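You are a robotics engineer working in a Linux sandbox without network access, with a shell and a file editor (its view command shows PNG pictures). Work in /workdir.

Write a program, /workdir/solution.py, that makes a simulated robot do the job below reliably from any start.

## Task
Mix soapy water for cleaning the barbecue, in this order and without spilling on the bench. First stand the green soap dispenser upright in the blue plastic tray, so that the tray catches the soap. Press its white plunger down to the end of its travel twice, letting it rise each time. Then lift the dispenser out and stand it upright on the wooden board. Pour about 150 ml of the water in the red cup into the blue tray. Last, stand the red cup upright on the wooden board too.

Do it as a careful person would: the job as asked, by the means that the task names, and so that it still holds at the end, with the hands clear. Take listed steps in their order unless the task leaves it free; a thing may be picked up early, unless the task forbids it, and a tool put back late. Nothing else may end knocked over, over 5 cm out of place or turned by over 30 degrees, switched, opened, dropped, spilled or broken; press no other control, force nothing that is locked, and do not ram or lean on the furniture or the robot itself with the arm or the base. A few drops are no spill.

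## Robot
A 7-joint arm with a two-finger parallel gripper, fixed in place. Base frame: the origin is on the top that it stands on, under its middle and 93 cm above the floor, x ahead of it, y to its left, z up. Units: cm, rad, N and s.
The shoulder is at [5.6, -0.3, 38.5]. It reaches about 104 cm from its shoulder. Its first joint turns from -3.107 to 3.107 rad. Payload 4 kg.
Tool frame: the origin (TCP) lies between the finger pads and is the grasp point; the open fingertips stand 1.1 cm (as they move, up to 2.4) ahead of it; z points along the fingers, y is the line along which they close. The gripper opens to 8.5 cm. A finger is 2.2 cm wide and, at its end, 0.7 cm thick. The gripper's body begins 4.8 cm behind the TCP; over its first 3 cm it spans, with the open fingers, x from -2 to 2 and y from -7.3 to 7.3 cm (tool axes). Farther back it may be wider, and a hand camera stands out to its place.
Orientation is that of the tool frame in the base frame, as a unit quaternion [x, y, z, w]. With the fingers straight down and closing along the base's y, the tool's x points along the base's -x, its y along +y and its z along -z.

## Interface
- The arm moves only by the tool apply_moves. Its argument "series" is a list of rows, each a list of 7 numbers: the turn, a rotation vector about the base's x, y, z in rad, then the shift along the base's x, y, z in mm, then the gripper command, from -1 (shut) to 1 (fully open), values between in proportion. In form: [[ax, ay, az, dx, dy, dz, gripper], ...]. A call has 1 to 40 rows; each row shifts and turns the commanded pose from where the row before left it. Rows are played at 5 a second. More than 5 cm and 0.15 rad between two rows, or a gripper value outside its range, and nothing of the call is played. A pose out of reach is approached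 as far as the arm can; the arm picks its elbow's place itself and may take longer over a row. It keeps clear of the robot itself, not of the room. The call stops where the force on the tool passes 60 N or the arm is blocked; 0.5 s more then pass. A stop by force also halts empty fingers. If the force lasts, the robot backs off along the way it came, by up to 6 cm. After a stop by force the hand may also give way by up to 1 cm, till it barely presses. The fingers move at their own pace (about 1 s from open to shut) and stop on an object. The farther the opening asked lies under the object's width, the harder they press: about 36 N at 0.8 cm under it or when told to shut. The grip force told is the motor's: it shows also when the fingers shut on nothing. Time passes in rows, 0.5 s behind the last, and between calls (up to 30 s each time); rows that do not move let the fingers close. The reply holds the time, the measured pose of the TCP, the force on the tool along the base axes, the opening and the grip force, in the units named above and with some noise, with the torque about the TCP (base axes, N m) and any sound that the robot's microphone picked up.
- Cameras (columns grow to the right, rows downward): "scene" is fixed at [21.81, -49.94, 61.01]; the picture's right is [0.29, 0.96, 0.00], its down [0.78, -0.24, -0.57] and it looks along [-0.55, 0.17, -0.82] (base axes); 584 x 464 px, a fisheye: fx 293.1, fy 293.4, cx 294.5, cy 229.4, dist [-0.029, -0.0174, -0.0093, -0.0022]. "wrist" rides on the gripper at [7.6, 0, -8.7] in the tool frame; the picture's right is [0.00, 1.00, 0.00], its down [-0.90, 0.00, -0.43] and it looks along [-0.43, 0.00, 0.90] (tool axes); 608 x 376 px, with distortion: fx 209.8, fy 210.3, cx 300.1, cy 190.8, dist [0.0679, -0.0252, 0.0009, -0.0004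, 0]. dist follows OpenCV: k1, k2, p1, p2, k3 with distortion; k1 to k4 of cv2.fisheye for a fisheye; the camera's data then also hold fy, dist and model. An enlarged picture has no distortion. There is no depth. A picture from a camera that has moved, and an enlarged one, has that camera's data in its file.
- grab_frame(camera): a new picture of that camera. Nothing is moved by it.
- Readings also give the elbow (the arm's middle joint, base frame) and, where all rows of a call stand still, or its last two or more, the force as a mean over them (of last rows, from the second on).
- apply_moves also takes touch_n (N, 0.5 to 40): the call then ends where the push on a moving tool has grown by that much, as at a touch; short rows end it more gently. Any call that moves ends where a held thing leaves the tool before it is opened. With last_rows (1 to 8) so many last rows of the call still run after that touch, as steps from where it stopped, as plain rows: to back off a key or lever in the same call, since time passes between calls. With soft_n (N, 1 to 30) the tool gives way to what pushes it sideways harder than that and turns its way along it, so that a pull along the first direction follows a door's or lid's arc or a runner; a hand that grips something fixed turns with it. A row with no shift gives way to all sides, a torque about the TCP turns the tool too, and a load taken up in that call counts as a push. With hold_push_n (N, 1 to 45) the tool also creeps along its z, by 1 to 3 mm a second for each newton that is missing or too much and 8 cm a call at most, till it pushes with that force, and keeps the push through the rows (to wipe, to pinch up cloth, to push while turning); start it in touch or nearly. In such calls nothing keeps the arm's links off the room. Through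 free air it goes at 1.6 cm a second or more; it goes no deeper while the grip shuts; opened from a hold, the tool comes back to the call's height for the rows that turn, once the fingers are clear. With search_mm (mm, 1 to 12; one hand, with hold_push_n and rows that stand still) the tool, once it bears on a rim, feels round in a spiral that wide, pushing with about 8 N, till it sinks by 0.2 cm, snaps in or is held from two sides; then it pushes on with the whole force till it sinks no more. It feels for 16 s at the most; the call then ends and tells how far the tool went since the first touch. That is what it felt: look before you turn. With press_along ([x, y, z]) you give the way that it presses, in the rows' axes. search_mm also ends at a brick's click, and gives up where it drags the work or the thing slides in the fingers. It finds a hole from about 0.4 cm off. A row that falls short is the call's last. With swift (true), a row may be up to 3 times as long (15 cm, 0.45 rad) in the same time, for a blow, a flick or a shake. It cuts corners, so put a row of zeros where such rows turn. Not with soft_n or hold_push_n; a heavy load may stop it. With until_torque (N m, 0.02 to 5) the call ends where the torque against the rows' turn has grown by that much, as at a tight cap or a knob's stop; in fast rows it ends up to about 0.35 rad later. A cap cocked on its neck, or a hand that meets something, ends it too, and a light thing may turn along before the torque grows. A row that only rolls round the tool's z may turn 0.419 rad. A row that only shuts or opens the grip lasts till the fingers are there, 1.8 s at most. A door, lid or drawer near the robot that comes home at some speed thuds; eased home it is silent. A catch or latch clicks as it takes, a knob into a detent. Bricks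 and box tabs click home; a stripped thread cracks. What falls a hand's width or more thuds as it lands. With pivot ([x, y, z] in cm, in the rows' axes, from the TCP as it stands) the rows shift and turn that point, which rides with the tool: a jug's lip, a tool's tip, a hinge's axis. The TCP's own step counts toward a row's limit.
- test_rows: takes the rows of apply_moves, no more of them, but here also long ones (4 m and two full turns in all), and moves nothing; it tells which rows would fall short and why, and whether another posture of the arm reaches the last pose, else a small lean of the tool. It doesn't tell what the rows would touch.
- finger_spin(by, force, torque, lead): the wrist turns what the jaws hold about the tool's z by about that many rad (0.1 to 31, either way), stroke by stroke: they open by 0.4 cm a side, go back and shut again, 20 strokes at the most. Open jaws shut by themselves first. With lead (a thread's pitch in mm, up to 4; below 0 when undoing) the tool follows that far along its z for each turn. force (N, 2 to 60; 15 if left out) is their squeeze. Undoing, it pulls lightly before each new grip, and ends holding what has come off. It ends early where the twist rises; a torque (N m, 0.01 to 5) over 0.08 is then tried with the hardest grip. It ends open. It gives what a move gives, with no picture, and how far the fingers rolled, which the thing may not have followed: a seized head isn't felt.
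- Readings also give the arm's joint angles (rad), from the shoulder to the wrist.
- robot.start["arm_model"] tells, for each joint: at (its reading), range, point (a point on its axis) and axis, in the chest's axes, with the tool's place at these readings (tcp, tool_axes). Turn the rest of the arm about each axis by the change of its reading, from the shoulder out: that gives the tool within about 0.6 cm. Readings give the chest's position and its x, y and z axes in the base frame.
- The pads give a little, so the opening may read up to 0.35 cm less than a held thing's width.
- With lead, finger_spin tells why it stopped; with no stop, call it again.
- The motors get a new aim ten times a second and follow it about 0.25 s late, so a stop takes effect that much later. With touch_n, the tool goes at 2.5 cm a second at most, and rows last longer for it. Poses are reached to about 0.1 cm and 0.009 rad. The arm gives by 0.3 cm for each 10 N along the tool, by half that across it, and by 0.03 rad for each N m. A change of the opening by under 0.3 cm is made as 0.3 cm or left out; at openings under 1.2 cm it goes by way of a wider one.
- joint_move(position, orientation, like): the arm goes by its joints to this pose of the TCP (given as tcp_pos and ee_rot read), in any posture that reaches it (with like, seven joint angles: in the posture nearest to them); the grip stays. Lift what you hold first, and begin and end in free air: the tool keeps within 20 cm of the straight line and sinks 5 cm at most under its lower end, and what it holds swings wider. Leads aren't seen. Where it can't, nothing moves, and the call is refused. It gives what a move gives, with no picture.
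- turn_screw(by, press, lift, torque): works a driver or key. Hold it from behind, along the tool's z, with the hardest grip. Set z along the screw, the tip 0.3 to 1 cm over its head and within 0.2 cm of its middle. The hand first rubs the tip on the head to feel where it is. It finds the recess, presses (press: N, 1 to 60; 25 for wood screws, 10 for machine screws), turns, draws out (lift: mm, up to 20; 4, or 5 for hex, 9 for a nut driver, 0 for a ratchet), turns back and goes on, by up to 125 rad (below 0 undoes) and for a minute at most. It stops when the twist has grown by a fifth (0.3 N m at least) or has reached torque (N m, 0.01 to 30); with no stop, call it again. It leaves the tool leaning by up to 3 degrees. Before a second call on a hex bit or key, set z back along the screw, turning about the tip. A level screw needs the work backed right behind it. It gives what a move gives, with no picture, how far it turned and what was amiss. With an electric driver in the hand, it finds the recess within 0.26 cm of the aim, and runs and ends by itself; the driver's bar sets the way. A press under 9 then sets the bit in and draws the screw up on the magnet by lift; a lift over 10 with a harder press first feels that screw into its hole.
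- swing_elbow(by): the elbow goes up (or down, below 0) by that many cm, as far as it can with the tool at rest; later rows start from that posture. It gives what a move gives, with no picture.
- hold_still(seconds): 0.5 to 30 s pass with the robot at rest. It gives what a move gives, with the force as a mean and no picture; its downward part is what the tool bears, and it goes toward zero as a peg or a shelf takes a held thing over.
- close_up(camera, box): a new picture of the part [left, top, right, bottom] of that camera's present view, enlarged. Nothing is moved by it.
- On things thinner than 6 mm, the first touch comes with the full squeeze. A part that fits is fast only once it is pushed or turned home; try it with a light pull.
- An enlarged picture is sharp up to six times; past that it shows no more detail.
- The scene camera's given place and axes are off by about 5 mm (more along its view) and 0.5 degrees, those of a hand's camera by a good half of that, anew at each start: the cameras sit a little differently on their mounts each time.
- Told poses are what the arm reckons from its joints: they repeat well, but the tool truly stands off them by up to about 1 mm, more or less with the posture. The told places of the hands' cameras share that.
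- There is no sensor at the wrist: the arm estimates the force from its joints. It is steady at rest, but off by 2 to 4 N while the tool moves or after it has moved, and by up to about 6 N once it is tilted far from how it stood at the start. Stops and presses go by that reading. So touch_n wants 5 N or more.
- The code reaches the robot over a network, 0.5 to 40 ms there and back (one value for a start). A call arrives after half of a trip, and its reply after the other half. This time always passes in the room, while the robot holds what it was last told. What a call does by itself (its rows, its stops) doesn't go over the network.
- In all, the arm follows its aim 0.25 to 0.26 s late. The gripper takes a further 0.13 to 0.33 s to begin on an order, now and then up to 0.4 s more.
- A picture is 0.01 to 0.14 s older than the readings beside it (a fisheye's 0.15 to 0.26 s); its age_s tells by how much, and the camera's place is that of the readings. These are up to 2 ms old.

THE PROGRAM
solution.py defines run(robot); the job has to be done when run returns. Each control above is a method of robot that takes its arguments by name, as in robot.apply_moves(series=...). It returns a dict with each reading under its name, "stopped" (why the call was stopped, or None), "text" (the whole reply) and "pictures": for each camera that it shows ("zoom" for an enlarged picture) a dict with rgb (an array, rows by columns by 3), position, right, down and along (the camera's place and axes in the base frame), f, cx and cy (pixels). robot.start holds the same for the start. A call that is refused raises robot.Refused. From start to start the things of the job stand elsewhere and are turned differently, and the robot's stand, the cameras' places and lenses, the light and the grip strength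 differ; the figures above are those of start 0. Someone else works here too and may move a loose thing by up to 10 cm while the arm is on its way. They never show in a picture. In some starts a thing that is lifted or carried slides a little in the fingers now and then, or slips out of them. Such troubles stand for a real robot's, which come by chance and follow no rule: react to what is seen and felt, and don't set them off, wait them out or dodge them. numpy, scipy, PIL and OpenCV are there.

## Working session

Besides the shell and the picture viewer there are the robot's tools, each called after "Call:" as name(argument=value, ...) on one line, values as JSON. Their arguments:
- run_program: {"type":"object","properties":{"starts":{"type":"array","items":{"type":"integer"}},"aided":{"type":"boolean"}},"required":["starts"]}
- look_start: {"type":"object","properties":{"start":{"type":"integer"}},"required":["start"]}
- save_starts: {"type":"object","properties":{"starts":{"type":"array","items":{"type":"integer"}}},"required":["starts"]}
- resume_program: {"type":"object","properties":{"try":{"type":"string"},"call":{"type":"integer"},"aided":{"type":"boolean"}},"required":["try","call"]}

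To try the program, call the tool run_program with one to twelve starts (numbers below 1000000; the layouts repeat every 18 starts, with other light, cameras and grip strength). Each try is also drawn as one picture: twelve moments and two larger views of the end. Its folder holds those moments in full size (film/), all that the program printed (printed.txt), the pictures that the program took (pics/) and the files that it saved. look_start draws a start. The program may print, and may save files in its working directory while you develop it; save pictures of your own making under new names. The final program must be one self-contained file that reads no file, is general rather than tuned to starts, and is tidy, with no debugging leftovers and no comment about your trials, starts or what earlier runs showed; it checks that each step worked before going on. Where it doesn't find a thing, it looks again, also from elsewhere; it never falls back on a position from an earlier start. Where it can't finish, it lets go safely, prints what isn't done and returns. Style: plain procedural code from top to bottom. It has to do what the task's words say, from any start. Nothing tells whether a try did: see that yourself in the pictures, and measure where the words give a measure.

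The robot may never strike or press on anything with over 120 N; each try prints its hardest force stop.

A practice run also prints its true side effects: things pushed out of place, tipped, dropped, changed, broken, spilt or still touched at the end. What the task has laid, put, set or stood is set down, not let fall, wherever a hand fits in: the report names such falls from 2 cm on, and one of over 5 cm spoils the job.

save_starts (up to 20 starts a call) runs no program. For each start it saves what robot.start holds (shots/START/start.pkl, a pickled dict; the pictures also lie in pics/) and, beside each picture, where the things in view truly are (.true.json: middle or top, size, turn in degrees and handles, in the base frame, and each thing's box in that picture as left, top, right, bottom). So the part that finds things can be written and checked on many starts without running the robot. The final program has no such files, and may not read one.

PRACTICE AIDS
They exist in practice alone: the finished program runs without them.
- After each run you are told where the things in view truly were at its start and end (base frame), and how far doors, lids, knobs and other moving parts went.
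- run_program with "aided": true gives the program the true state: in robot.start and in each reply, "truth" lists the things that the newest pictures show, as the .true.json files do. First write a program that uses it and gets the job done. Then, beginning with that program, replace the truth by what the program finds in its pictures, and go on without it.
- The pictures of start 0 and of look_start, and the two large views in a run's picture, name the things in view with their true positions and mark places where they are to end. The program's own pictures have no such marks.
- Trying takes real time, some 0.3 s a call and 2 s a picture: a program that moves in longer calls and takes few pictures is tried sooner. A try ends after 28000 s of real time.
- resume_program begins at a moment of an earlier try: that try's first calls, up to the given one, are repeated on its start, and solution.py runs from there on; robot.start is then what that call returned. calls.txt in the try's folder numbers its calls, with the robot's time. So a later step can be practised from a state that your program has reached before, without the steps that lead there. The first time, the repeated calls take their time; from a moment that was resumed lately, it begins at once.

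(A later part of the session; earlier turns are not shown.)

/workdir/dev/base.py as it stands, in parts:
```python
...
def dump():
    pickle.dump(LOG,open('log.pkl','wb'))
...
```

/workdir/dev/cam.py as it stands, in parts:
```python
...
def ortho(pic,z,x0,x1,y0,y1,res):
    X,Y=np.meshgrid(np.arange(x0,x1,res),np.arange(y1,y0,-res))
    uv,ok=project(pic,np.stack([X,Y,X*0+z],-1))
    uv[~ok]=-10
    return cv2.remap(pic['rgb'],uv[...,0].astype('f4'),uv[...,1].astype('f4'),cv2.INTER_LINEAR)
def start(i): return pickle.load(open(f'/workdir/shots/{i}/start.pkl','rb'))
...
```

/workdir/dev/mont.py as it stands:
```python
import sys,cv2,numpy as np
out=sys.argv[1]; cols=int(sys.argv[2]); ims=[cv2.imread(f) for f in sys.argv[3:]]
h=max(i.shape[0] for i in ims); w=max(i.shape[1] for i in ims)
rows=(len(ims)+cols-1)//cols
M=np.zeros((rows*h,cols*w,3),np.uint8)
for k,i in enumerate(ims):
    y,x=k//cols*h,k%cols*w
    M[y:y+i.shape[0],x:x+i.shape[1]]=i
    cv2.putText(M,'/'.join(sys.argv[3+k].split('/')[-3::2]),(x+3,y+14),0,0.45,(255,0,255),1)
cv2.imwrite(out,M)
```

```bash
cd /workdir; cat solution.py; cat dev/t6.py | head -80; ls runs/005_start17 runs/005_start17/pics | head -80
```

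```text
import numpy as np, cv2, pickle
from scipy.spatial.transform import Rotation as Rot
def tool_R(az, dip, roll=0.0):
    z=np.array([np.cos(az)*np.cos(dip),np.sin(az)*np.cos(dip),-np.sin(dip)])
    x=np.array([np.cos(az)*np.sin(dip),np.sin(az)*np.sin(dip),np.cos(dip)])
    R=np.column_stack([x,np.cross(z,x),z])
    return R@Rot.from_rotvec([0,0,roll]).as_matrix()
S={}
LOG=[]
def note(r,tag=''):
    S['r']=r
    if 'tcp_pos' in r:
        S['p']=np.array(r['tcp_pos']); S['R']=Rot.from_quat(r['ee_rot']).as_matrix()
    LOG.append((tag,r))
    return r
def rows_to(p,R,g,step=4.0,turn=0.12):
    d=np.array(p,float)-S['p']; w=Rot.from_matrix(R@S['R'].T).as_rotvec()
    n=max(1,int(np.ceil(max(np.linalg.norm(d)/step,np.linalg.norm(w)/turn))))
    return [[*map(float,w/n),*map(float,d*10/n),g]]*n
def go(robot,p,R,g=1,step=4.0,turn=0.12,**k):
    rows=rows_to(p,R,g,step,turn)
    for i in range(0,len(rows),40):
        r=note(robot.apply_moves(series=rows[i:i+40],**k),'move')
    print('go',np.round(p,2),'->',r['tcp_pos'],'rot err %.4f'%Rot.from_matrix(R@S['R'].T).magnitude(),r['stopped'],r['joint angles'],r['wrist_force'],r['width'],r['grip_force'],list(r.get('pictures',{})))
    return r
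def proj(pic,P):
    d=np.atleast_2d(P)-pic['position']
    x=d@pic['right']/(d@pic['along']); y=d@pic['down']/(d@pic['along'])
    if pic.get('model')=='radial':
        k=pic['dist']; r2=x*x+y*y; s=1+k[0]*r2+k[1]*r2*r2
        x,y=x*s+2*k[2]*x*y+k[3]*(r2+2*x*x),y*s+k[2]*(r2+2*y*y)+2*k[3]*x*y
    return np.stack([pic['cx']+pic['f']*x,pic['cy']+pic.get('fy',pic['f'])*y],-1)
def zoom(robot,P,half,tag):
    pic=note(robot.grab_frame(camera='wrist'),tag)['pictures']['wrist']
    u,v=proj(pic,P)[0]
    return note(robot.close_up(camera='wrist',box=[int(max(0,u-half)),int(max(0,v-half)),int(min(607,u+half)),int(min(375,v+half))]),tag+'_z')
def dump():
    pickle.dump(LOG,open('log.pkl','wb'))
def truth(r,name):
    return [t for t in r['truth'] if t['name']==name][0]
def run(robot):
    note(robot.start,'start'); rad=np.radians
    r=note(robot.joint_move(position=[55,0,35],orientation=Rot.from_matrix(tool_R(0,rad(40))).as_quat().tolist(),like=[0,0.2,0,2.3,0,-0.2,0]),'jm')
    for p,az,dip in (([75,0,45],0,-10),([75,-5,55],-10,-40),([70,-15,55],-40,-40),([60,-15,55],-80,-35),([45,-12,55],-110,-30),([80,-10,50],-70,-30),([90,-15,35],-20,0),([85,10,35],-15,10)):
        r=go(robot,p,tool_R(rad(az),rad(dip)))
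        note(robot.grab_frame(camera='wrist'),'up')
    dump()
from cam import *
import glob
ids=sorted(int(f.split('/')[2]) for f in glob.glob('../shots/*/start.pkl'))
TH=pickle.load(open('TH.pkl','rb'))
print({k:(v['washing-up liquid']['centre'][:2] if 'washing-up liquid' in v else None) for k,v in TH.items()})
rng=np.random.default_rng(0)
acc={k:[] for k in ['board','tray','cup','disp','all']}
for i in ids:
    s=start(i); th=TH[i%18]
    for c,p in s['pictures'].items():
        def samp(k,P):
            uv,ok=project(p,P); h,w=p['rgb'].shape[:2]
            ok&=(uv[:,0]>0)&(uv[:,0]<w-1)&(uv[:,1]>0)&(uv[:,1]<(h-1 if c=='scene' else 215))
            acc[k].append(p['rgb'][uv[ok,1].round().astype(int),uv[ok,0].round().astype(int)])
        for k,n,ex,z in [('board','wooden board',(15,10,0),2.2),('tray','blue plastic tray',(7,4,1),4),('cup','plastic cup',(1,1,3),4.5),('disp','dish soap dispenser',(1.5,1.5,3),7)]:
            t=th[n]; a=np.radians(t['yaw']); L=rng.uniform(-1,1,(200,3))*ex
            samp(k,np.stack([t['centre'][0]+L[:,0]*np.cos(a)-L[:,1]*np.sin(a),t['centre'][1]+L[:,0]*np.sin(a)+L[:,1]*np.cos(a),z+L[:,2]],1))
        acc['all'].append(p['rgb'].reshape(-1,3)[rng.integers(0,200000,1500)])
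ims=[]
for k,v in acc.items():
    v=np.concatenate(v); hsv=cv2.cvtColor((v[None]/255).astype('f4'),cv2.COLOR_RGB2HSV)[0]; hsv=hsv[hsv[:,2]>0.15]
    H=np.histogram2d(hsv[:,1],(hsv[:,0]+30)%360,bins=[100,360],range=[[0,1],[0,360]])[0]
    im=cv2.applyColorMap((np.log1p(H)/np.log1p(H.max())*255).astype('u1')[::-1],cv2.COLORMAP_INFERNO); im=cv2.resize(im,None,fx=4,fy=2,interpolation=0)
    for h in range(0,330,10): cv2.line(im,((h+30)*4,0),((h+30)*4,8 if h%30 else 200),(90,90,90),1); cv2.putText(im,str(h),((h+30)*4,18),0,.35,(255,255,255))
    cv2.putText(im,k,(5,50),0,.7,(255,255,255)); ims.append(im)
cv2.imwrite('../pics/m.png',np.vstack(ims))
runs/005_start17:
calls.txt
film
film.png
log.pkl
pics
printed.txt
solution.py

runs/005_start17/pics:
000_scene.json
000_scene.png
000_wrist.json
000_wrist.png
004_wrist.json
004_wrist.png
025_wrist.json
025_wrist.png
034_wrist.json
034_wrist.png
052_wrist.json
052_wrist.png
055_wrist.json
055_wrist.png
056_zoom.json
056_zoom.png
059_wrist.json
059_wrist.png
064_wrist.json
064_wrist.png
065_zoom.json
065_zoom.png
079_wrist.json
079_wrist.png
080_zoom.json
080_zoom.png
082_wrist.json
082_wrist.png
085_wrist.json
085_wrist.png
087_wrist.json
087_wrist.png
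089_wrist.json
089_wrist.png
092_wrist.json
092_wrist.png
094_wrist.json
094_wrist.png
095_zoom.json
095_zoom.png
```

```bash
cd /workdir/dev; cat > b1.py <<'E'
from cam import *
import sys
TH=pickle.load(open('TH.pkl','rb'))
def ramp(x,a,b): return np.clip((x-a)/(b-a),0,1)
def ev(rgb):
    hsv=cv2.cvtColor(rgb.astype('f4')/255,cv2.COLOR_RGB2HSV); H,S,V=hsv.transpose(2,0,1)
    yel=ramp(H,32,38)*ramp(H,68,62)*ramp(S,0.26,0.38)
    pale=ramp(S,0.28,0.18)
    return (yel-0.6*pale)*ramp(V,0.2,0.35)
out={}
ims=[]
for L in range(18):
    acc=0;n=0;col=0
    for i in range(L,117,18):
        s=start(i)
        for c,p in s['pictures'].items():
            q=dict(p); q['rgb']=ev(p['rgb']).astype('f4')
            acc=acc+ortho(q,0,-100,160,-140,140,0.5)
    im=np.clip(128+acc*25,0,255).astype('u1')
    out[L]=acc
    ims.append(cv2.resize(im,None,fx=0.6,fy=0.6))
pickle.dump(out,open('/tmp/acc.pkl','wb'))
cv2.imwrite('/tmp/m.png',np.vstack([np.hstack(ims[k*6:k*6+6]) for k in range(3)]))
E
python b1.py
```

```text
(no output)
```

View /tmp/m.png

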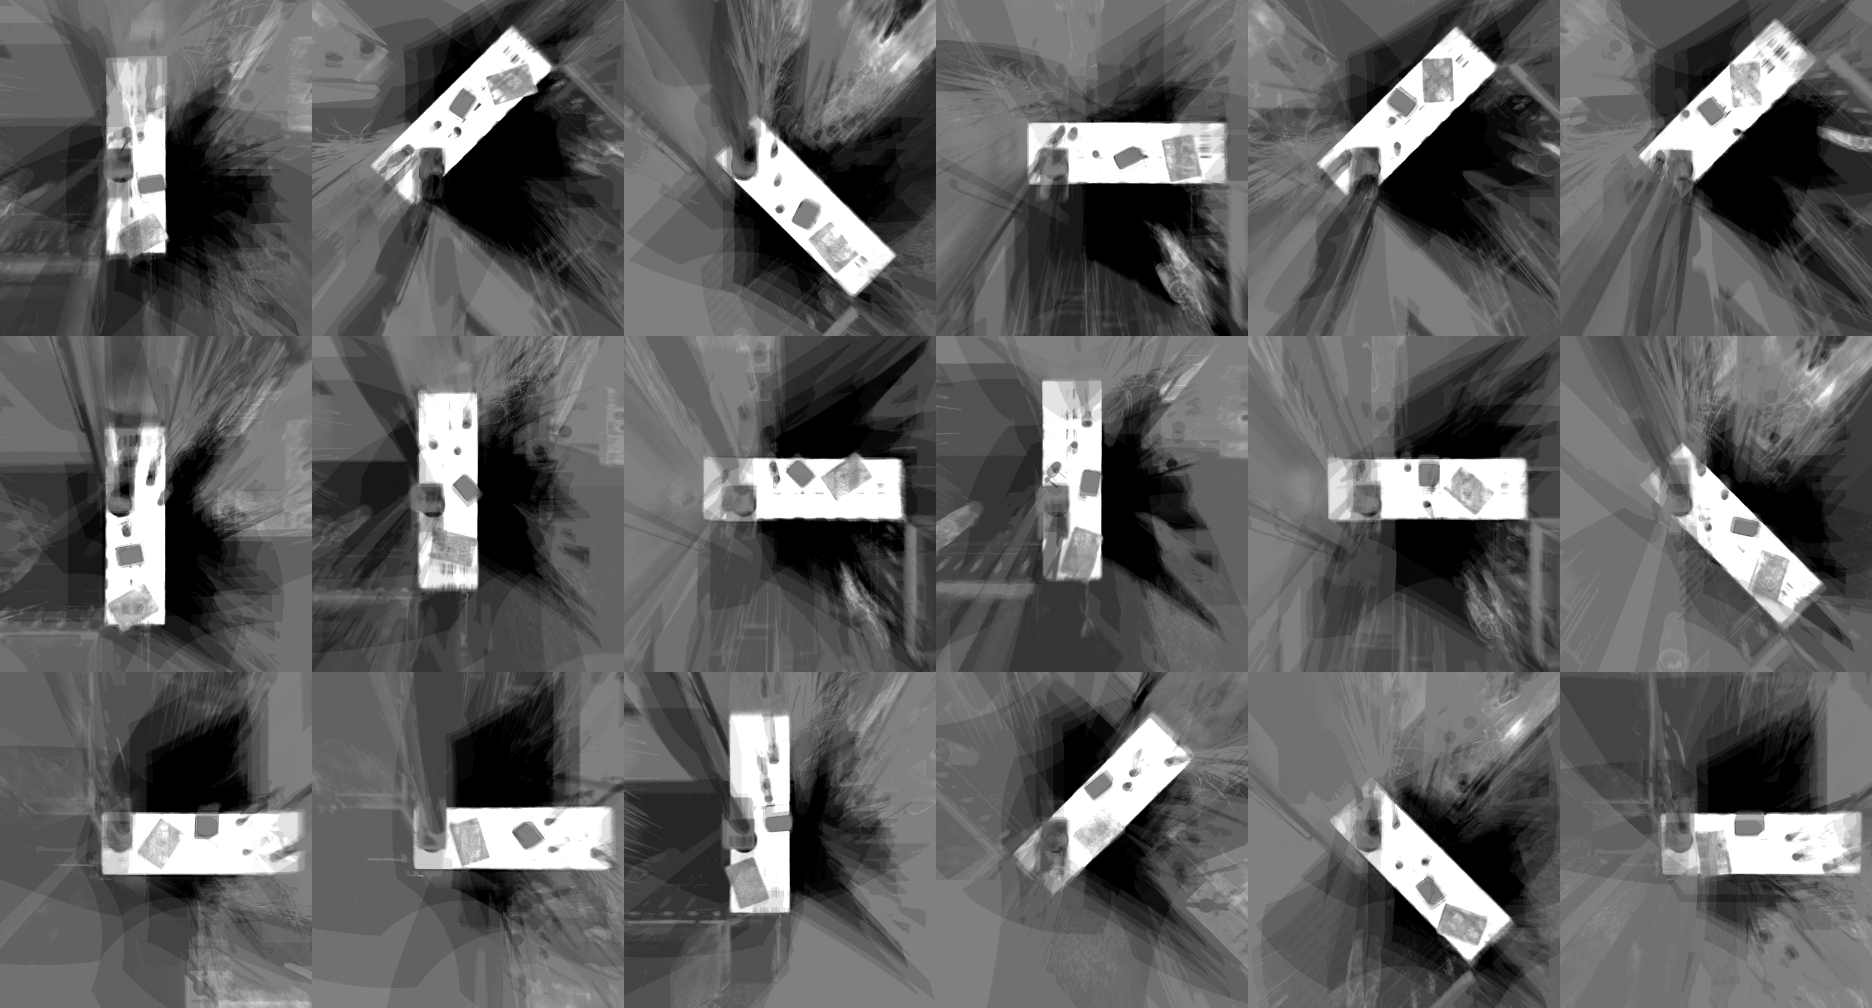

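```bash
cd /workdir/dev; cat > b2.py <<'E'
import pickle,numpy as np,cv2
from scipy.ndimage import map_coordinates,gaussian_filter1d
acc=pickle.load(open('/tmp/acc.pkl','rb')); TH=pickle.load(open('TH.pkl','rb'))
B={}
for L in range(18):
    b=np.array(TH[L]['wooden board']['centre'][:2]); c=np.array(TH[L]['plastic cup']['centre'][:2])
    best=None
    for yaw in np.radians(np.arange(-180,180,45)):
        u=np.array([np.cos(yaw),np.sin(yaw)]); v=np.array([-u[1],u[0]])
        if (c-b)@u<=0: continue
        s=np.arange(-170,170,.5); t=np.arange(-60,60,.5)
        P=s[:,None,None]*u+t[None,:,None]*v
        M=np.clip(map_coordinates(acc[L],[(140-P[...,1])*2,(P[...,0]+100)*2],order=1),-2,3)
        F=cv2.boxFilter(M.astype('f4'),-1,(100,330)); i,j=np.unravel_index(F.argmax(),F.shape)
        if best is None or F.max()>best[0]: best=(F.max(),yaw,M,i,j,u,v)
    _,yaw,M,i,j,u,v=best
    M=np.clip(M,-3,3)
    pt=gaussian_filter1d(M[max(i-150,0):i+150].mean(0),1,order=1); ps=gaussian_filter1d(M[:,j-40:j+40].mean(1),1,order=1)
    t0=t[j-60+pt[j-60:j-40].argmax()]; t1=t[j+40+pt[j+40:j+60].argmin()]
    s0=s[i-185+ps[i-185:i-145].argmax()]; s1=s[i+145+ps[i+145:i+185].argmin()]
    ctr=(s0+s1)/2*u+(t0+t1)/2*v
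    B[L]=np.r_[ctr,yaw]
    f=lambda p:np.round([(np.array(p[:2])-ctr)@u,(np.array(p[:2])-ctr)@v],1)
    print(L,np.degrees(yaw),'W',t1-t0,'L',s1-s0,'robot',f([0,0]),'shoulder',f([6,0]),'bottle',f(TH[L]['washing-up liquid']['centre']) if 'washing-up liquid' in TH[L] else None,'cup',f(c),'disp',f(TH[L]['dish soap dispenser']['centre']),'tray',f(TH[L]['blue plastic tray']['centre']),'board',f(b))
pickle.dump(B,open('BENCH.pkl','wb'))
E
python b2.py
```

```text
0 90.0 W 49.0 L 162.5 robot [-10.8  13. ] shoulder [-10.8   7. ] bottle None cup [17.2 -3.7] disp [21.8  7.6] tray [-23.4 -12.7] board [-65.2  -5.2]
1 -135.0 W 49.0 L 166.0 robot [48. 13.] shoulder [43.8 17.2] bottle [ 48.9 -12. ] cup [18.4 -9.4] disp [10.7  5.6] tray [-7.6 -6.9] board [-46.8   9.9]
2 135.0 W 50.5 L 166.0 robot [58.5 12.8] shoulder [54.3  8.5] bottle [ 48.7 -12.2] cup [30.1  2.7] disp [13.7 16.9] tray [-3.8  5.6] board [-39.2   7.5]
3 -180.0 W 50.5 L 164.5 robot [58.2 12.8] shoulder [52.2 12.8] bottle [ 53.2 -19.5] cup [ 43.2 -18.9] disp [25.5  0.7] tray [0. 4.] board [-44.    4.5]
4 -135.0 W 49.0 L 164.0 robot [53.5  8. ] shoulder [49.3 12.2] bottle [ 56.8 -12. ] cup [11.1 -6.1] disp [23.1 11.8] tray [-4.1 -9.8] board [-38.6  -2.7]
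5 -135.0 W 49.0 L 161.5 robot [62.2  8. ] shoulder [58.  12.2] bottle [ 65. -12.] cup [ 26.3 -21. ] disp [ 7.9 19.2] tray [11.1 -7.1] board [-25.1  -2.4]
6 90.0 W 49.5 L 163.0 robot [18.5 12.8] shoulder [18.5  6.7] bottle None cup [ 19.6 -21. ] disp [-5.8  7. ] tray [-24.1   3.8] board [-65.9   1.7]
7 90.0 W 49.0 L 162.5 robot [-11.2  13. ] shoulder [-11.2   7. ] bottle [ 53.8 -15.5] cup [32.8 -8.1] disp [38.  11.1] tray [  2.4 -15.1] board [-47.2  -4.3]
8 -180.0 W 50.0 L 165.0 robot [48.5 13. ] shoulder [42.5 13. ] bottle [ 63.2 -12. ] cup [ 24.6 -19.3] disp [21.6 -8.1] tray [  2.6 -12.1] board [-35.6  -9.6]
9 90.0 W 49.0 L 165.5 robot [-20.2  13. ] shoulder [-20.2   7. ] bottle [ 46.7 -12. ] cup [29.2 -1.9] disp [13.  12.4] tray [ -1.1 -15. ] board [-58.   -8.2]
10 -180.0 W 50.0 L 165.0 robot [49.  12.5] shoulder [43.  12.5] bottle None cup [ 16.2 -17.4] disp [ 1.1 12.4] tray [ -0.1 -12.1] board [-33.8   0.9]
11 135.0 W 49.5 L 164.5 robot [47.2 12.8] shoulder [43.   8.5] bottle [ 52.2 -18.6] cup [ 25.5 -18.1] disp [17.  10.3] tray [ -3.2 -10.8] board [-45.9   1.9]
12 0.0 W 51.0 L 164.0 robot [-66.5   3. ] shoulder [-60.5   3. ] bottle None cup [37.7 -6.8] disp [32.3 17.6] tray [ 2.3 13.6] board [-32.5   0. ]
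13 0.0 W 51.0 L 165.5 robot [-66.8  -1.5] shoulder [-60.8  -1.5] bottle None cup [32.7 -8.7] disp [29.  13.8] tray [10.2  2.4] board [-35.8  -2.6]
14 90.0 W 50.0 L 166.0 robot [-22.5  13. ] shoulder [-22.5   7. ] bottle [ 42.7 -12. ] cup [23.2 -5.5] disp [11.7 -7.2] tray [ -8.8 -15.9] board [-58.8   9.8]
15 45.0 W 50.0 L 161.5 robot [-47.2   8. ] shoulder [-43.    3.8] bottle None cup [37.   2.5] disp [25.4 -1.8] tray [ 8.5 14.3] board [-16.6 -11.5]
16 135.0 W 50.0 L 164.0 robot [49. 13.] shoulder [44.8  8.8] bottle [ 41. -12.] cup [15.8  9.9] disp [ 3.6 -6.9] tray [-15.8   7.3] board [-54.4   7.6]
17 0.0 W 50.5 L 166.0 robot [-67.5   3.2] shoulder [-61.5   3.2] bottle None cup [ 28.  -10.4] disp [22.6  5.4] tray [-12.2  13.6] board [-39.7  -7.2]
```

```bash
cd /workdir; python dev/mont.py /tmp/m.png 3 runs/005_start17/pics/0{04_wrist,25_wrist,34_wrist,52_wrist,55_wrist,56_zoom,59_wrist,64_wrist,65_zoom,79_wrist,80_zoom,95_zoom}.png; ls runs/003_start10/pics runs/004_start17/pics
```

```text
runs/003_start10/pics:
000_scene.json
000_scene.png
000_wrist.json
000_wrist.png
005_wrist.json
005_wrist.png
006_zoom.json
006_zoom.png
009_wrist.json
009_wrist.png
010_zoom.json
010_zoom.png
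014_wrist.json
014_wrist.png
015_zoom.json
015_zoom.png
018_wrist.json
018_wrist.png
019_zoom.json
019_zoom.png
021_scene.json
021_scene.png
022_zoom.json
022_zoom.png
023_zoom.json
023_zoom.png

runs/004_start17/pics:
000_scene.json
000_scene.png
000_wrist.json
000_wrist.png
004_wrist.json
004_wrist.png
005_zoom.json
005_zoom.png
007_wrist.json
007_wrist.png
008_zoom.json
008_zoom.png
011_wrist.json
011_wrist.png
012_zoom.json
012_zoom.png
014_wrist.json
014_wrist.png
015_zoom.json
015_zoom.png
017_wrist.json
017_wrist.png
018_zoom.json
018_zoom.png
023_wrist.json
023_wrist.png
031_wrist.json
031_wrist.png
032_zoom.json
032_zoom.png
038_wrist.json
038_wrist.png
039_zoom.json
039_zoom.png
048_wrist.json
048_wrist.png
055_wrist.json
055_wrist.png
060_wrist.json
060_wrist.png
073_wrist.json
073_wrist.png
```

View /tmp/m.png

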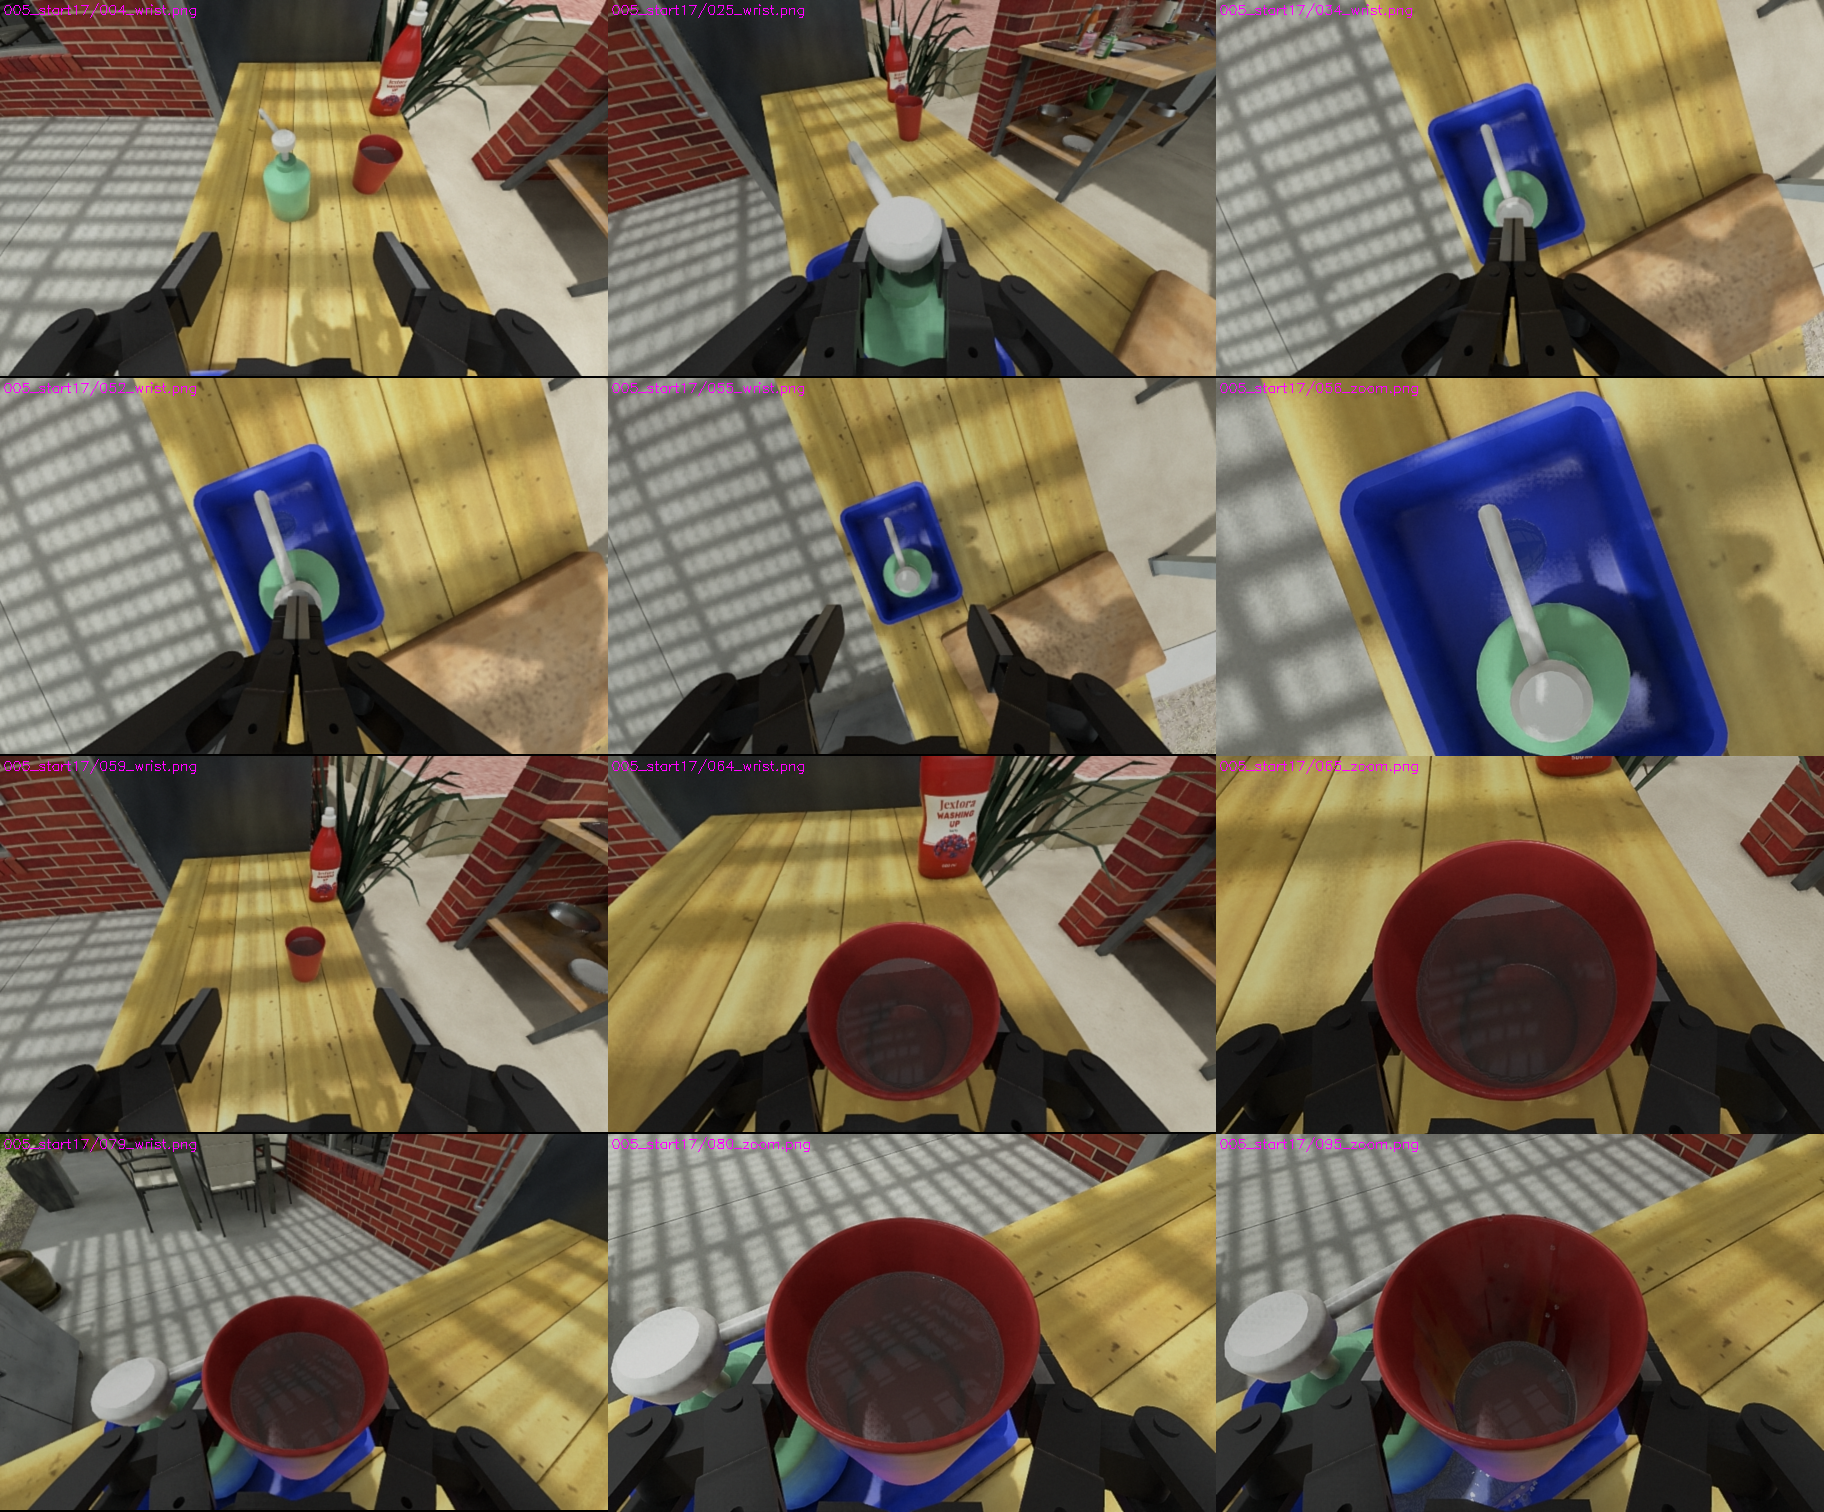

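```bash
cd /workdir/dev; python - <<'E'
from cam import *
B=pickle.load(open('BENCH.pkl','rb'))
np.set_printoptions(linewidth=200,suppress=True,precision=2)
for i in list(range(117))+[125]:
    s=start(i); q=np.array(s['joint angles']); b=B[i%18]; u=np.array([np.cos(b[2]),np.sin(b[2])]); v=np.array([-u[1],u[0]])
    f=lambda p:np.round([(np.array(p[:2])-b[:2])@u,(np.array(p[:2])-b[:2])@v,p[2]],0)
    t=f(s['tcp_pos'])
    if q[1]<0 or abs(q[2])>0.6 or q[5]<0 or abs(q[4])>.8 or t[1]<-24 or abs(t[0])>70: print(i,i%18,q,'h %.2f'%(q[0]-q[2]),'tcp',t,'elbow',f(s['elbow']))
E
```

```text
3 3 [ 0.94  0.39 -0.1   1.6   0.04  1.15  2.09] h 1.04 tcp [ 29. -25.  34.] elbow [42.  0. 77.]
5 5 [ 1.67  0.5  -0.08  1.42  0.04  1.22  1.4 ] h 1.74 tcp [ 28. -27.  34.] elbow [45. -3. 76.]
8 8 [-0.73  0.78 -1.54  1.55  0.78  1.57  2.33] h 0.82 tcp [ 0. 10. 38.] elbow [21. 33. 69.]
9 9 [-0.49  0.52 -1.11  1.72  0.49  1.22  2.4 ] h 0.62 tcp [-10. -32.  34.] elbow [-31. -10.  75.]
13 13 [ 0.02  0.28 -0.68  1.46  0.17  1.47  2.44] h 0.70 tcp [-26.  19.  45.] elbow [-50.  -2.  79.]
15 15 [-0.39  0.35 -0.73  1.68  0.25  1.2   2.73] h 0.35 tcp [-11. -20.  36.] elbow [-38. -10.  78.]
17 17 [-0.1   0.91  1.53  1.44 -0.91  1.62 -1.6 ] h -1.63 tcp [-27. -33.  34.] elbow [-28.  -1.  64.]
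18 0 [ 0.1   0.26  0.42  1.64 -0.11  1.27 -2.8 ] h -0.32 tcp [-20. -32.  39.] elbow [-10.  -4.  79.]
21 3 [-0.54  0.44 -1.09  1.6   0.4   1.35  2.54] h 0.55 tcp [13.  5. 39.] elbow [38. 22. 77.]
26 8 [-0.52  0.49 -0.95  1.59  0.42  1.27  2.65] h 0.43 tcp [-0.  9. 36.] elbow [26. 23. 76.]
27 9 [-0.46  0.51 -1.1   1.72  0.49  1.21  2.38] h 0.63 tcp [ -9. -32.  34.] elbow [-30. -11.  75.]
29 11 [-1.8  -0.63 -1.34  1.89 -0.62  1.45 -2.54] h -0.46 tcp [ 27. -19.  37.] elbow [ 57. -12.  72.]
30 12 [-2.14 -0.74 -1.33  1.61 -0.72  1.7  -2.37] h -0.81 tcp [-23.   6.  42.] elbow [-46.  28.  69.]
31 13 [ 0.16  0.36  0.8   1.52 -0.27  1.37 -2.48] h -0.64 tcp [-21. -18.  40.] elbow [-45.   0.  78.]
33 15 [-2.32 -0.77 -1.38  1.65 -0.75  1.65 -2.2 ] h -0.94 tcp [-18. -25.  39.] elbow [-13.   6.  68.]
35 17 [ 0.29  0.47  0.86  1.47 -0.36  1.37 -2.54] h -0.58 tcp [-17.  -9.  38.] elbow [-43.   8.  76.]
36 0 [ 2.59 -1.06  1.18  1.68  0.99  1.85  1.83] h 1.41 tcp [  0. -32.  38.] elbow [-29. -24.  60.]
39 3 [ 0.29  0.32  0.94  1.64 -0.27  1.32 -2.44] h -0.65 tcp [15. 29. 39.] elbow [39. 10. 78.]
41 5 [-0.2   0.49 -0.88  1.48  0.38  1.35  2.44] h 0.68 tcp [17. 31. 38.] elbow [48. 29. 76.]
44 8 [-0.8   0.46 -1.16  1.61  0.43  1.36  2.73] h 0.35 tcp [ 3. 14. 39.] elbow [31. 27. 77.]
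46 10 [ 0.47  0.33  1.01  1.63 -0.28  1.34 -2.56] h -0.54 tcp [ 4. 23. 40.] elbow [30.  7. 78.]
47 11 [ 2.27 -0.76  1.51  1.72  0.76  1.5   2.3 ] h 0.76 tcp [ 17. -22.  37.] elbow [14. 10. 69.]
48 12 [-0.25  0.73  1.06  1.33 -0.63  1.43 -1.87] h -1.30 tcp [-23. -34.  34.] elbow [-33.  -5.  69.]
49 13 [ 0.46  0.29  0.98  1.56 -0.25  1.42 -2.6 ] h -0.52 tcp [-22. -12.  43.] elbow [-49.   3.  79.]
50 14 [-0.1   0.39 -0.73  1.72  0.28  1.14  2.43] h 0.63 tcp [ -5. -30.  34.] elbow [-25.  -8.  78.]
52 16 [ 0.58  0.27  1.01  1.68 -0.24  1.32 -2.67] h -0.43 tcp [ 13. -13.  40.] elbow [42. -3. 79.]
53 17 [-1.93 -0.61 -1.2   1.68 -0.56  1.69 -2.42] h -0.73 tcp [-30.   6.  45.] elbow [-54.  26.  73.]
54 0 [-0.07  0.56  0.78  1.46 -0.4   1.28 -2.26] h -0.85 tcp [-36. -35.  34.] elbow [-13. -16.  74.]
55 1 [-0.55  0.42 -1.18  1.46  0.39  1.51  2.52] h 0.63 tcp [10. 38. 45.] elbow [41. 34. 77.]
58 4 [-0.01  0.52 -0.7   1.25  0.33  1.48  2.48] h 0.70 tcp [ 4. 31. 42.] elbow [35. 27. 75.]
63 9 [-0.31  0.43 -0.88  1.72  0.36  1.16  2.46] h 0.58 tcp [ -8. -31.  34.] elbow [-26.  -9.  77.]
64 10 [-0.08  0.38 -0.83  1.46  0.28  1.42  2.39] h 0.74 tcp [ 6. -7. 42.] elbow [28. 15. 78.]
68 14 [-2.53 -0.81 -1.67  1.33 -0.81  1.67 -2.42] h -0.86 tcp [-24. -41.  39.] elbow [ -4. -17.  67.]
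70 16 [ 0.13  0.53  0.79  1.44 -0.38  1.33 -2.47] h -0.65 tcp [  1. -12.  36.] elbow [31. -8. 74.]
71 17 [ 0.62  0.26  0.83  1.56 -0.2   1.41 -2.92] h -0.21 tcp [-22.   3.  43.] elbow [-52.   9.  79.]
73 1 [ 1.01  0.27 -0.94  1.47  0.21  1.52  1.2 ] h 1.95 tcp [ 21. -13.  47.] elbow [33. 16. 79.]
77 5 [ 1.71  0.45 -0.15  1.51  0.07  1.19  1.27] h 1.86 tcp [ 34. -28.  34.] elbow [47. -2. 77.]
79 7 [-0.21  0.83 -1.41  1.54  0.82  1.47  1.91] h 1.20 tcp [ 11. -33.  34.] elbow [-19. -23.  67.]
80 8 [ 0.82  0.53 -0.87  1.58  0.42  1.23  1.38] h 1.69 tcp [ 34. -31.  34.] elbow [28. -2. 75.]
83 11 [ 2.28 -0.76  1.51  1.71  0.76  1.5   2.29] h 0.76 tcp [ 17. -22.  37.] elbow [14. 10. 69.]
84 12 [-0.04  0.35 -0.68  1.56  0.23  1.31  2.47] h 0.64 tcp [-23.  21.  39.] elbow [-46.   2.  78.]
86 14 [ 0.31  0.59  0.94  1.49 -0.48  1.31 -2.47] h -0.63 tcp [-35. -40.  34.] elbow [-16. -16.  73.]
89 17 [-2.05 -0.49 -1.28  1.65 -0.47  1.64 -2.37] h -0.77 tcp [-30.   1.  46.] elbow [-53.  22.  75.]
90 0 [ 0.07  0.25  0.41  1.65 -0.1   1.27 -2.78] h -0.34 tcp [-20. -32.  39.] elbow [-11.  -4.  79.]
91 1 [ 0.1   0.26 -0.62  1.47  0.15  1.46  2.42] h 0.72 tcp [ 5. 26. 45.] elbow [36. 24. 79.]
92 2 [ 1.79 -0.61  1.19  1.69  0.56  1.69  2.54] h 0.60 tcp [ 29. -10.  46.] elbow [34. 20. 73.]
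98 8 [-2.01 -0.55 -1.24  1.65 -0.52  1.67 -2.37] h -0.78 tcp [11. 14. 46.] elbow [34. -8. 74.]
99 9 [-0.47  0.38 -0.94  1.71  0.33  1.22  2.59] h 0.47 tcp [-12. -31.  36.] elbow [-28.  -6.  78.]
100 10 [ 0.42  0.33  0.98  1.43 -0.27  1.52 -2.59] h -0.57 tcp [ 3. 24. 46.] elbow [30.  8. 78.]
102 12 [-0.04  0.65 -0.74  1.2   0.43  1.44  2.49] h 0.71 tcp [-11.  21.  37.] elbow [-36.   1.  72.]
104 14 [-0.43  0.46 -0.98  1.72  0.41  1.18  2.48] h 0.55 tcp [-12. -32.  34.] elbow [-31.  -9.  76.]
111 3 [-0.11  0.5   0.63  1.4  -0.29  1.34 -2.4 ] h -0.73 tcp [ 9. 36. 37.] elbow [32. 16. 75.]
113 5 [-0.05  0.33 -0.77  1.44  0.23  1.47  2.43] h 0.71 tcp [19. 24. 45.] elbow [50. 22. 79.]
116 8 [ 0.26  0.42 -0.93  1.53  0.34  1.37  1.93] h 1.18 tcp [ 16. -20.  40.] elbow [26. 10. 77.]
125 17 [ 1.46 -1.04  1.14  1.53  1.01  1.96  3.06] h 0.33 tcp [-36. -30.  42.] elbow [-64. -33.  60.]
```

```bash
cd /workdir; python dev/mont.py /tmp/m.png 3 runs/004_start17/pics/0{07_wrist,08_zoom,11_wrist,12_zoom,14_wrist,15_zoom,18_zoom,23_wrist,31_wrist,38_wrist,48_wrist,55_wrist,60_wrist,73_wrist}.png; cat runs/004_start17/solution.py | sed -n '/^def run/,$p'; for d in runs/006*; do echo $d; head -c 1500 $d/printed.txt | head -12; done | head -120
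```

```text
def run(robot):
    note(robot.start,'start')
    D=np.array(truth(robot.start,'dish soap dispenser')['centre']); C=np.array(truth(robot.start,'plastic cup')['centre']); T=np.array(truth(robot.start,'blue plastic tray')['centre'])
    rad=np.radians
    r=note(robot.joint_move(position=[55,-10,35],orientation=Rot.from_matrix(tool_R(0,rad(70))).as_quat().tolist(),like=[-0.2,0.4,0,1.6,0,0.8,0]),'jm'); print(r['text'][:600])
    r=go(robot,[T[0],T[1],22],tool_R(0,rad(70)))
    r=zoom(robot,T,100,'tray_top')
    r=go(robot,[D[0]-14,D[1],16],tool_R(0,rad(25)))
    r=zoom(robot,D+[0,0,3],110,'disp')
    r=go(robot,[D[0]-9,D[1]-5,8],tool_R(rad(10),rad(10)))
    r=zoom(robot,D+[0,0,5],130,'disp2')
    r=go(robot,[C[0]-10,C[1]+1,7],tool_R(rad(-8),rad(10)))
    r=zoom(robot,C+[0,0,1],80,'cup')
    r=go(robot,[C[0]-10,C[1]+1,22],tool_R(rad(-8),rad(35)))
    r=zoom(robot,C+[0,0,3],60,'cup2')
    r=go(robot,[C[0]-8,C[1]+1.12,8.5],tool_R(rad(-8),rad(18)))
    r=note(robot.hold_still(seconds=1)); print(r['wrist_force'],r['moment'])
    r=go(robot,[C[0],C[1],6],tool_R(rad(-8),rad(18)),step=1.5)
    r=note(robot.grab_frame(camera='wrist'),'atcup')
    r=note(robot.hold_still(seconds=1)); print(r['wrist_force'],r['moment'])
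    for g in [0.7,0.6,0.5,0.4,0.3]:
        r=note(robot.apply_moves(series=[[0,0,0,0,0,0,g]]*3)); print(g,r['width'],r['grip_force'],r['wrist_force'],truth(r,'plastic cup'))
    r=zoom(robot,C+[0,0,3],110,'cup_held')
    r=go(robot,[C[0]-3,C[1],14],tool_R(rad(-8),rad(18)),g=0.3,step=1.5)
    for i in range(3):
        r=note(robot.hold_still(seconds=1)); print(r['wrist_force'],r['moment'])
    r=zoom(robot,C+[-3,0,11],110,'cup_held')
    print(truth(r,'plastic cup'))
    r=go(robot,[C[0],C[1],6.5],tool_R(rad(-8),rad(18)),g=0.3,step=1.5)
    r=go(robot,[C[0],C[1],5],tool_R(rad(-8),rad(18)),g=0.3,step=.2,touch_n=5); print(r['text'][:500])
    r=note(robot.apply_moves(series=[[0,0,0,0,0,0,1]]*3))
    r=go(robot,[C[0]-8,C[1]+1.12,8.5],tool_R(rad(-8),rad(18)))
    r=go(robot,[D[0]-10,D[1],14],tool_R(0,rad(20)))
    r=go(robot,[D[0],D[1],12.6],tool_R(0,rad(20)),step=1.5)
    r=note(robot.grab_frame(camera='wrist'),'atneck')
    for g in [0,-0.2,-0.3,-0.4,-1]:
        r=note(robot.apply_moves(series=[[0,0,0,0,0,0,g]]*3)); print(g,r['width'],r['grip_force'],r['wrist_force'],truth(r,'dish soap dispenser'))
    r=note(robot.grab_frame(camera='wrist'),'atneck')
    r=note(robot.hold_still(seconds=1)); print(r['wrist_force'],r['moment'])
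    r=go(robot,[D[0],D[1],18],tool_R(0,rad(20)),g=-1,step=1.5)
    r=note(robot.hold_still(seconds=1)); print(r['wrist_force'],r['moment'])
    r=note(robot.grab_frame(camera='wrist'),'lifted'); print(truth(r,'dish soap dispenser'))
    r=go(robot,[D[0],D[1],11],tool_R(0,rad(20)),g=-1,step=.5,touch_n=6); print(r['text'][:500])
    r=note(robot.apply_moves(series=[[0,0,0,0,0,0,1]]*3))
    r=go(robot,[D[0]-10,D[1],14],tool_R(0,rad(20)))
    r=go(robot,[D[0]-10,D[1],7],tool_R(0,rad(20)))
    r=go(robot,[D[0],D[1],7],tool_R(0,rad(20)),step=1.5)
    for g in [0.7,0.6,0.5,0.4]:
        r=note(robot.apply_moves(series=[[0,0,0,0,0,0,g]]*3)); print(g,r['width'],r['grip_force'],r['wrist_force'],truth(r,'dish soap dispenser'))
    r=note(robot.grab_frame(camera='wrist'),'atbody')
    r=note(robot.apply_moves(series=[[0,0,0,0,0,0,1]]*3))
    r=go(robot,[D[0]-10,D[1],10],tool_R(0,rad(20)))
    dump()
runs/006_start107
   ser 16.4 z 13.25 rel [-0.   0.  -6.6] tilt 0 w 3.12 33.6 
   cup 50.3 z 7.21 rel [ 0.  -0.  -2.2] tilt 0 w 7.08 33.0 
runs/006_start125
   ser 22.1 z 13.42 rel [-0.2 -0.  -6.8] tilt 0 w 3.11 39.7 
   cup 51.8 z 7.33 rel [ 0.  -0.1 -2.3] tilt 0 w 7.03 39.4 
runs/006_start143
   ser 16.6 z 13.31 rel [-0.1  0.  -6.7] tilt 0 w 3.12 35.7 
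   carry 18.9 z 17.34 rel [  0.5  -0.  -10.7] tilt 0 w 3.12 17.6 
   carry 35.7 z 17.02 rel [  0.5  -0.  -10.4] tilt 0 w 3.12 35.7 
   cup 51.2 z 7.25 rel [ 0.   0.  -2.2] tilt 0 w 7.08 35.2 
runs/006_start161
   ser 16.4 z 13.22 rel [-0.1  0.  -6.6] tilt 0 w 3.12 28.9 
   cup 51.1 z 7.38 rel [ 0.1 -0.1 -2.4] tilt 0 w 7.12 28.6 
runs/006_start179
   ser 16.2 z 13.38 rel [-0.1 -0.1 -6.8] tilt 0 w 3.12 21.7 
   carry 28.3 z 22.37 rel [-0.2 -0.1 -7.3] tilt 1 w 3.12 21.8 
   cup 49.6 z 7.31 rel [ 0.1 -0.1 -2.3] tilt 0 w 7.08 21.6 
runs/006_start197
   ser 15.9 z 13.3 rel [-0.   0.  -6.7] tilt 0 w 3.13 25.3 
   carry 34.4 z 16.24 rel [ 0.  -0.1 -7.3] tilt 0 w 3.13 24.7 
   cup 48.6 z 7.36 rel [-0.1  0.  -2.4] tilt 0 w 7.09 24.5 
   carry 63.7 z 16.25 rel [ 0.1 -0.1 -2.3] tilt 3 w 6.98 22.1 
runs/006_start215
   ser 16.3 z 13.27 rel [ 0.  -0.1 -6.7] tilt 0 w 3.12 26.8 
   cup 51.0 z 7.33 rel [ 0.  -0.  -2.3] tilt 0 w 7.07 26.7 
runs/006_start233
   ser 14.9 z 13.32 rel [-0.  -0.1 -6.7] tilt 0 w 3.12 26.1 
   cup 46.5 z 7.2 rel [ 0.  -0.1 -2.2] tilt 0 w 7.07 25.3 
   carry 65.1 z 10.24 rel [ 0.3 -0.2 -2.2] tilt 3 w 6.92 22.2 
runs/006_start251
   ser 16.4 z 13.23 rel [-0.1 -0.1 -6.6] tilt 0 w 3.12 24.3 
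   cup 49.2 z 7.28 rel [ 0.  -0.2 -2.3] tilt 0 w 7.08 24.4 
runs/006_start53
   ser 16.4 z 13.43 rel [-0.   0.  -6.8] tilt 0 w 3.12 33.2 
   cup 51.5 z 7.37 rel [-0.   0.  -2.4] tilt 0 w 7.08 32.0 
runs/006_start71
   ser 17.7 z 13.28 rel [-0.   0.  -6.7] tilt 0 w 3.14 44.1 
   cup 52.6 z 7.32 rel [ 0.  -0.  -2.3] tilt 0 w 7.07 42.5 
runs/006_start89
   ser 16.4 z 13.24 rel [ 0.  -0.2 -6.6] tilt 0 w 3.13 34.7 
   carry 28.8 z 22.19 rel [ 0.  -0.2 -7. ] tilt 0 w 3.13 34.4 
   cup 49.1 z 7.39 rel [-0.1 -0.2 -2.4] tilt 0 w 7.13 34.4 
```

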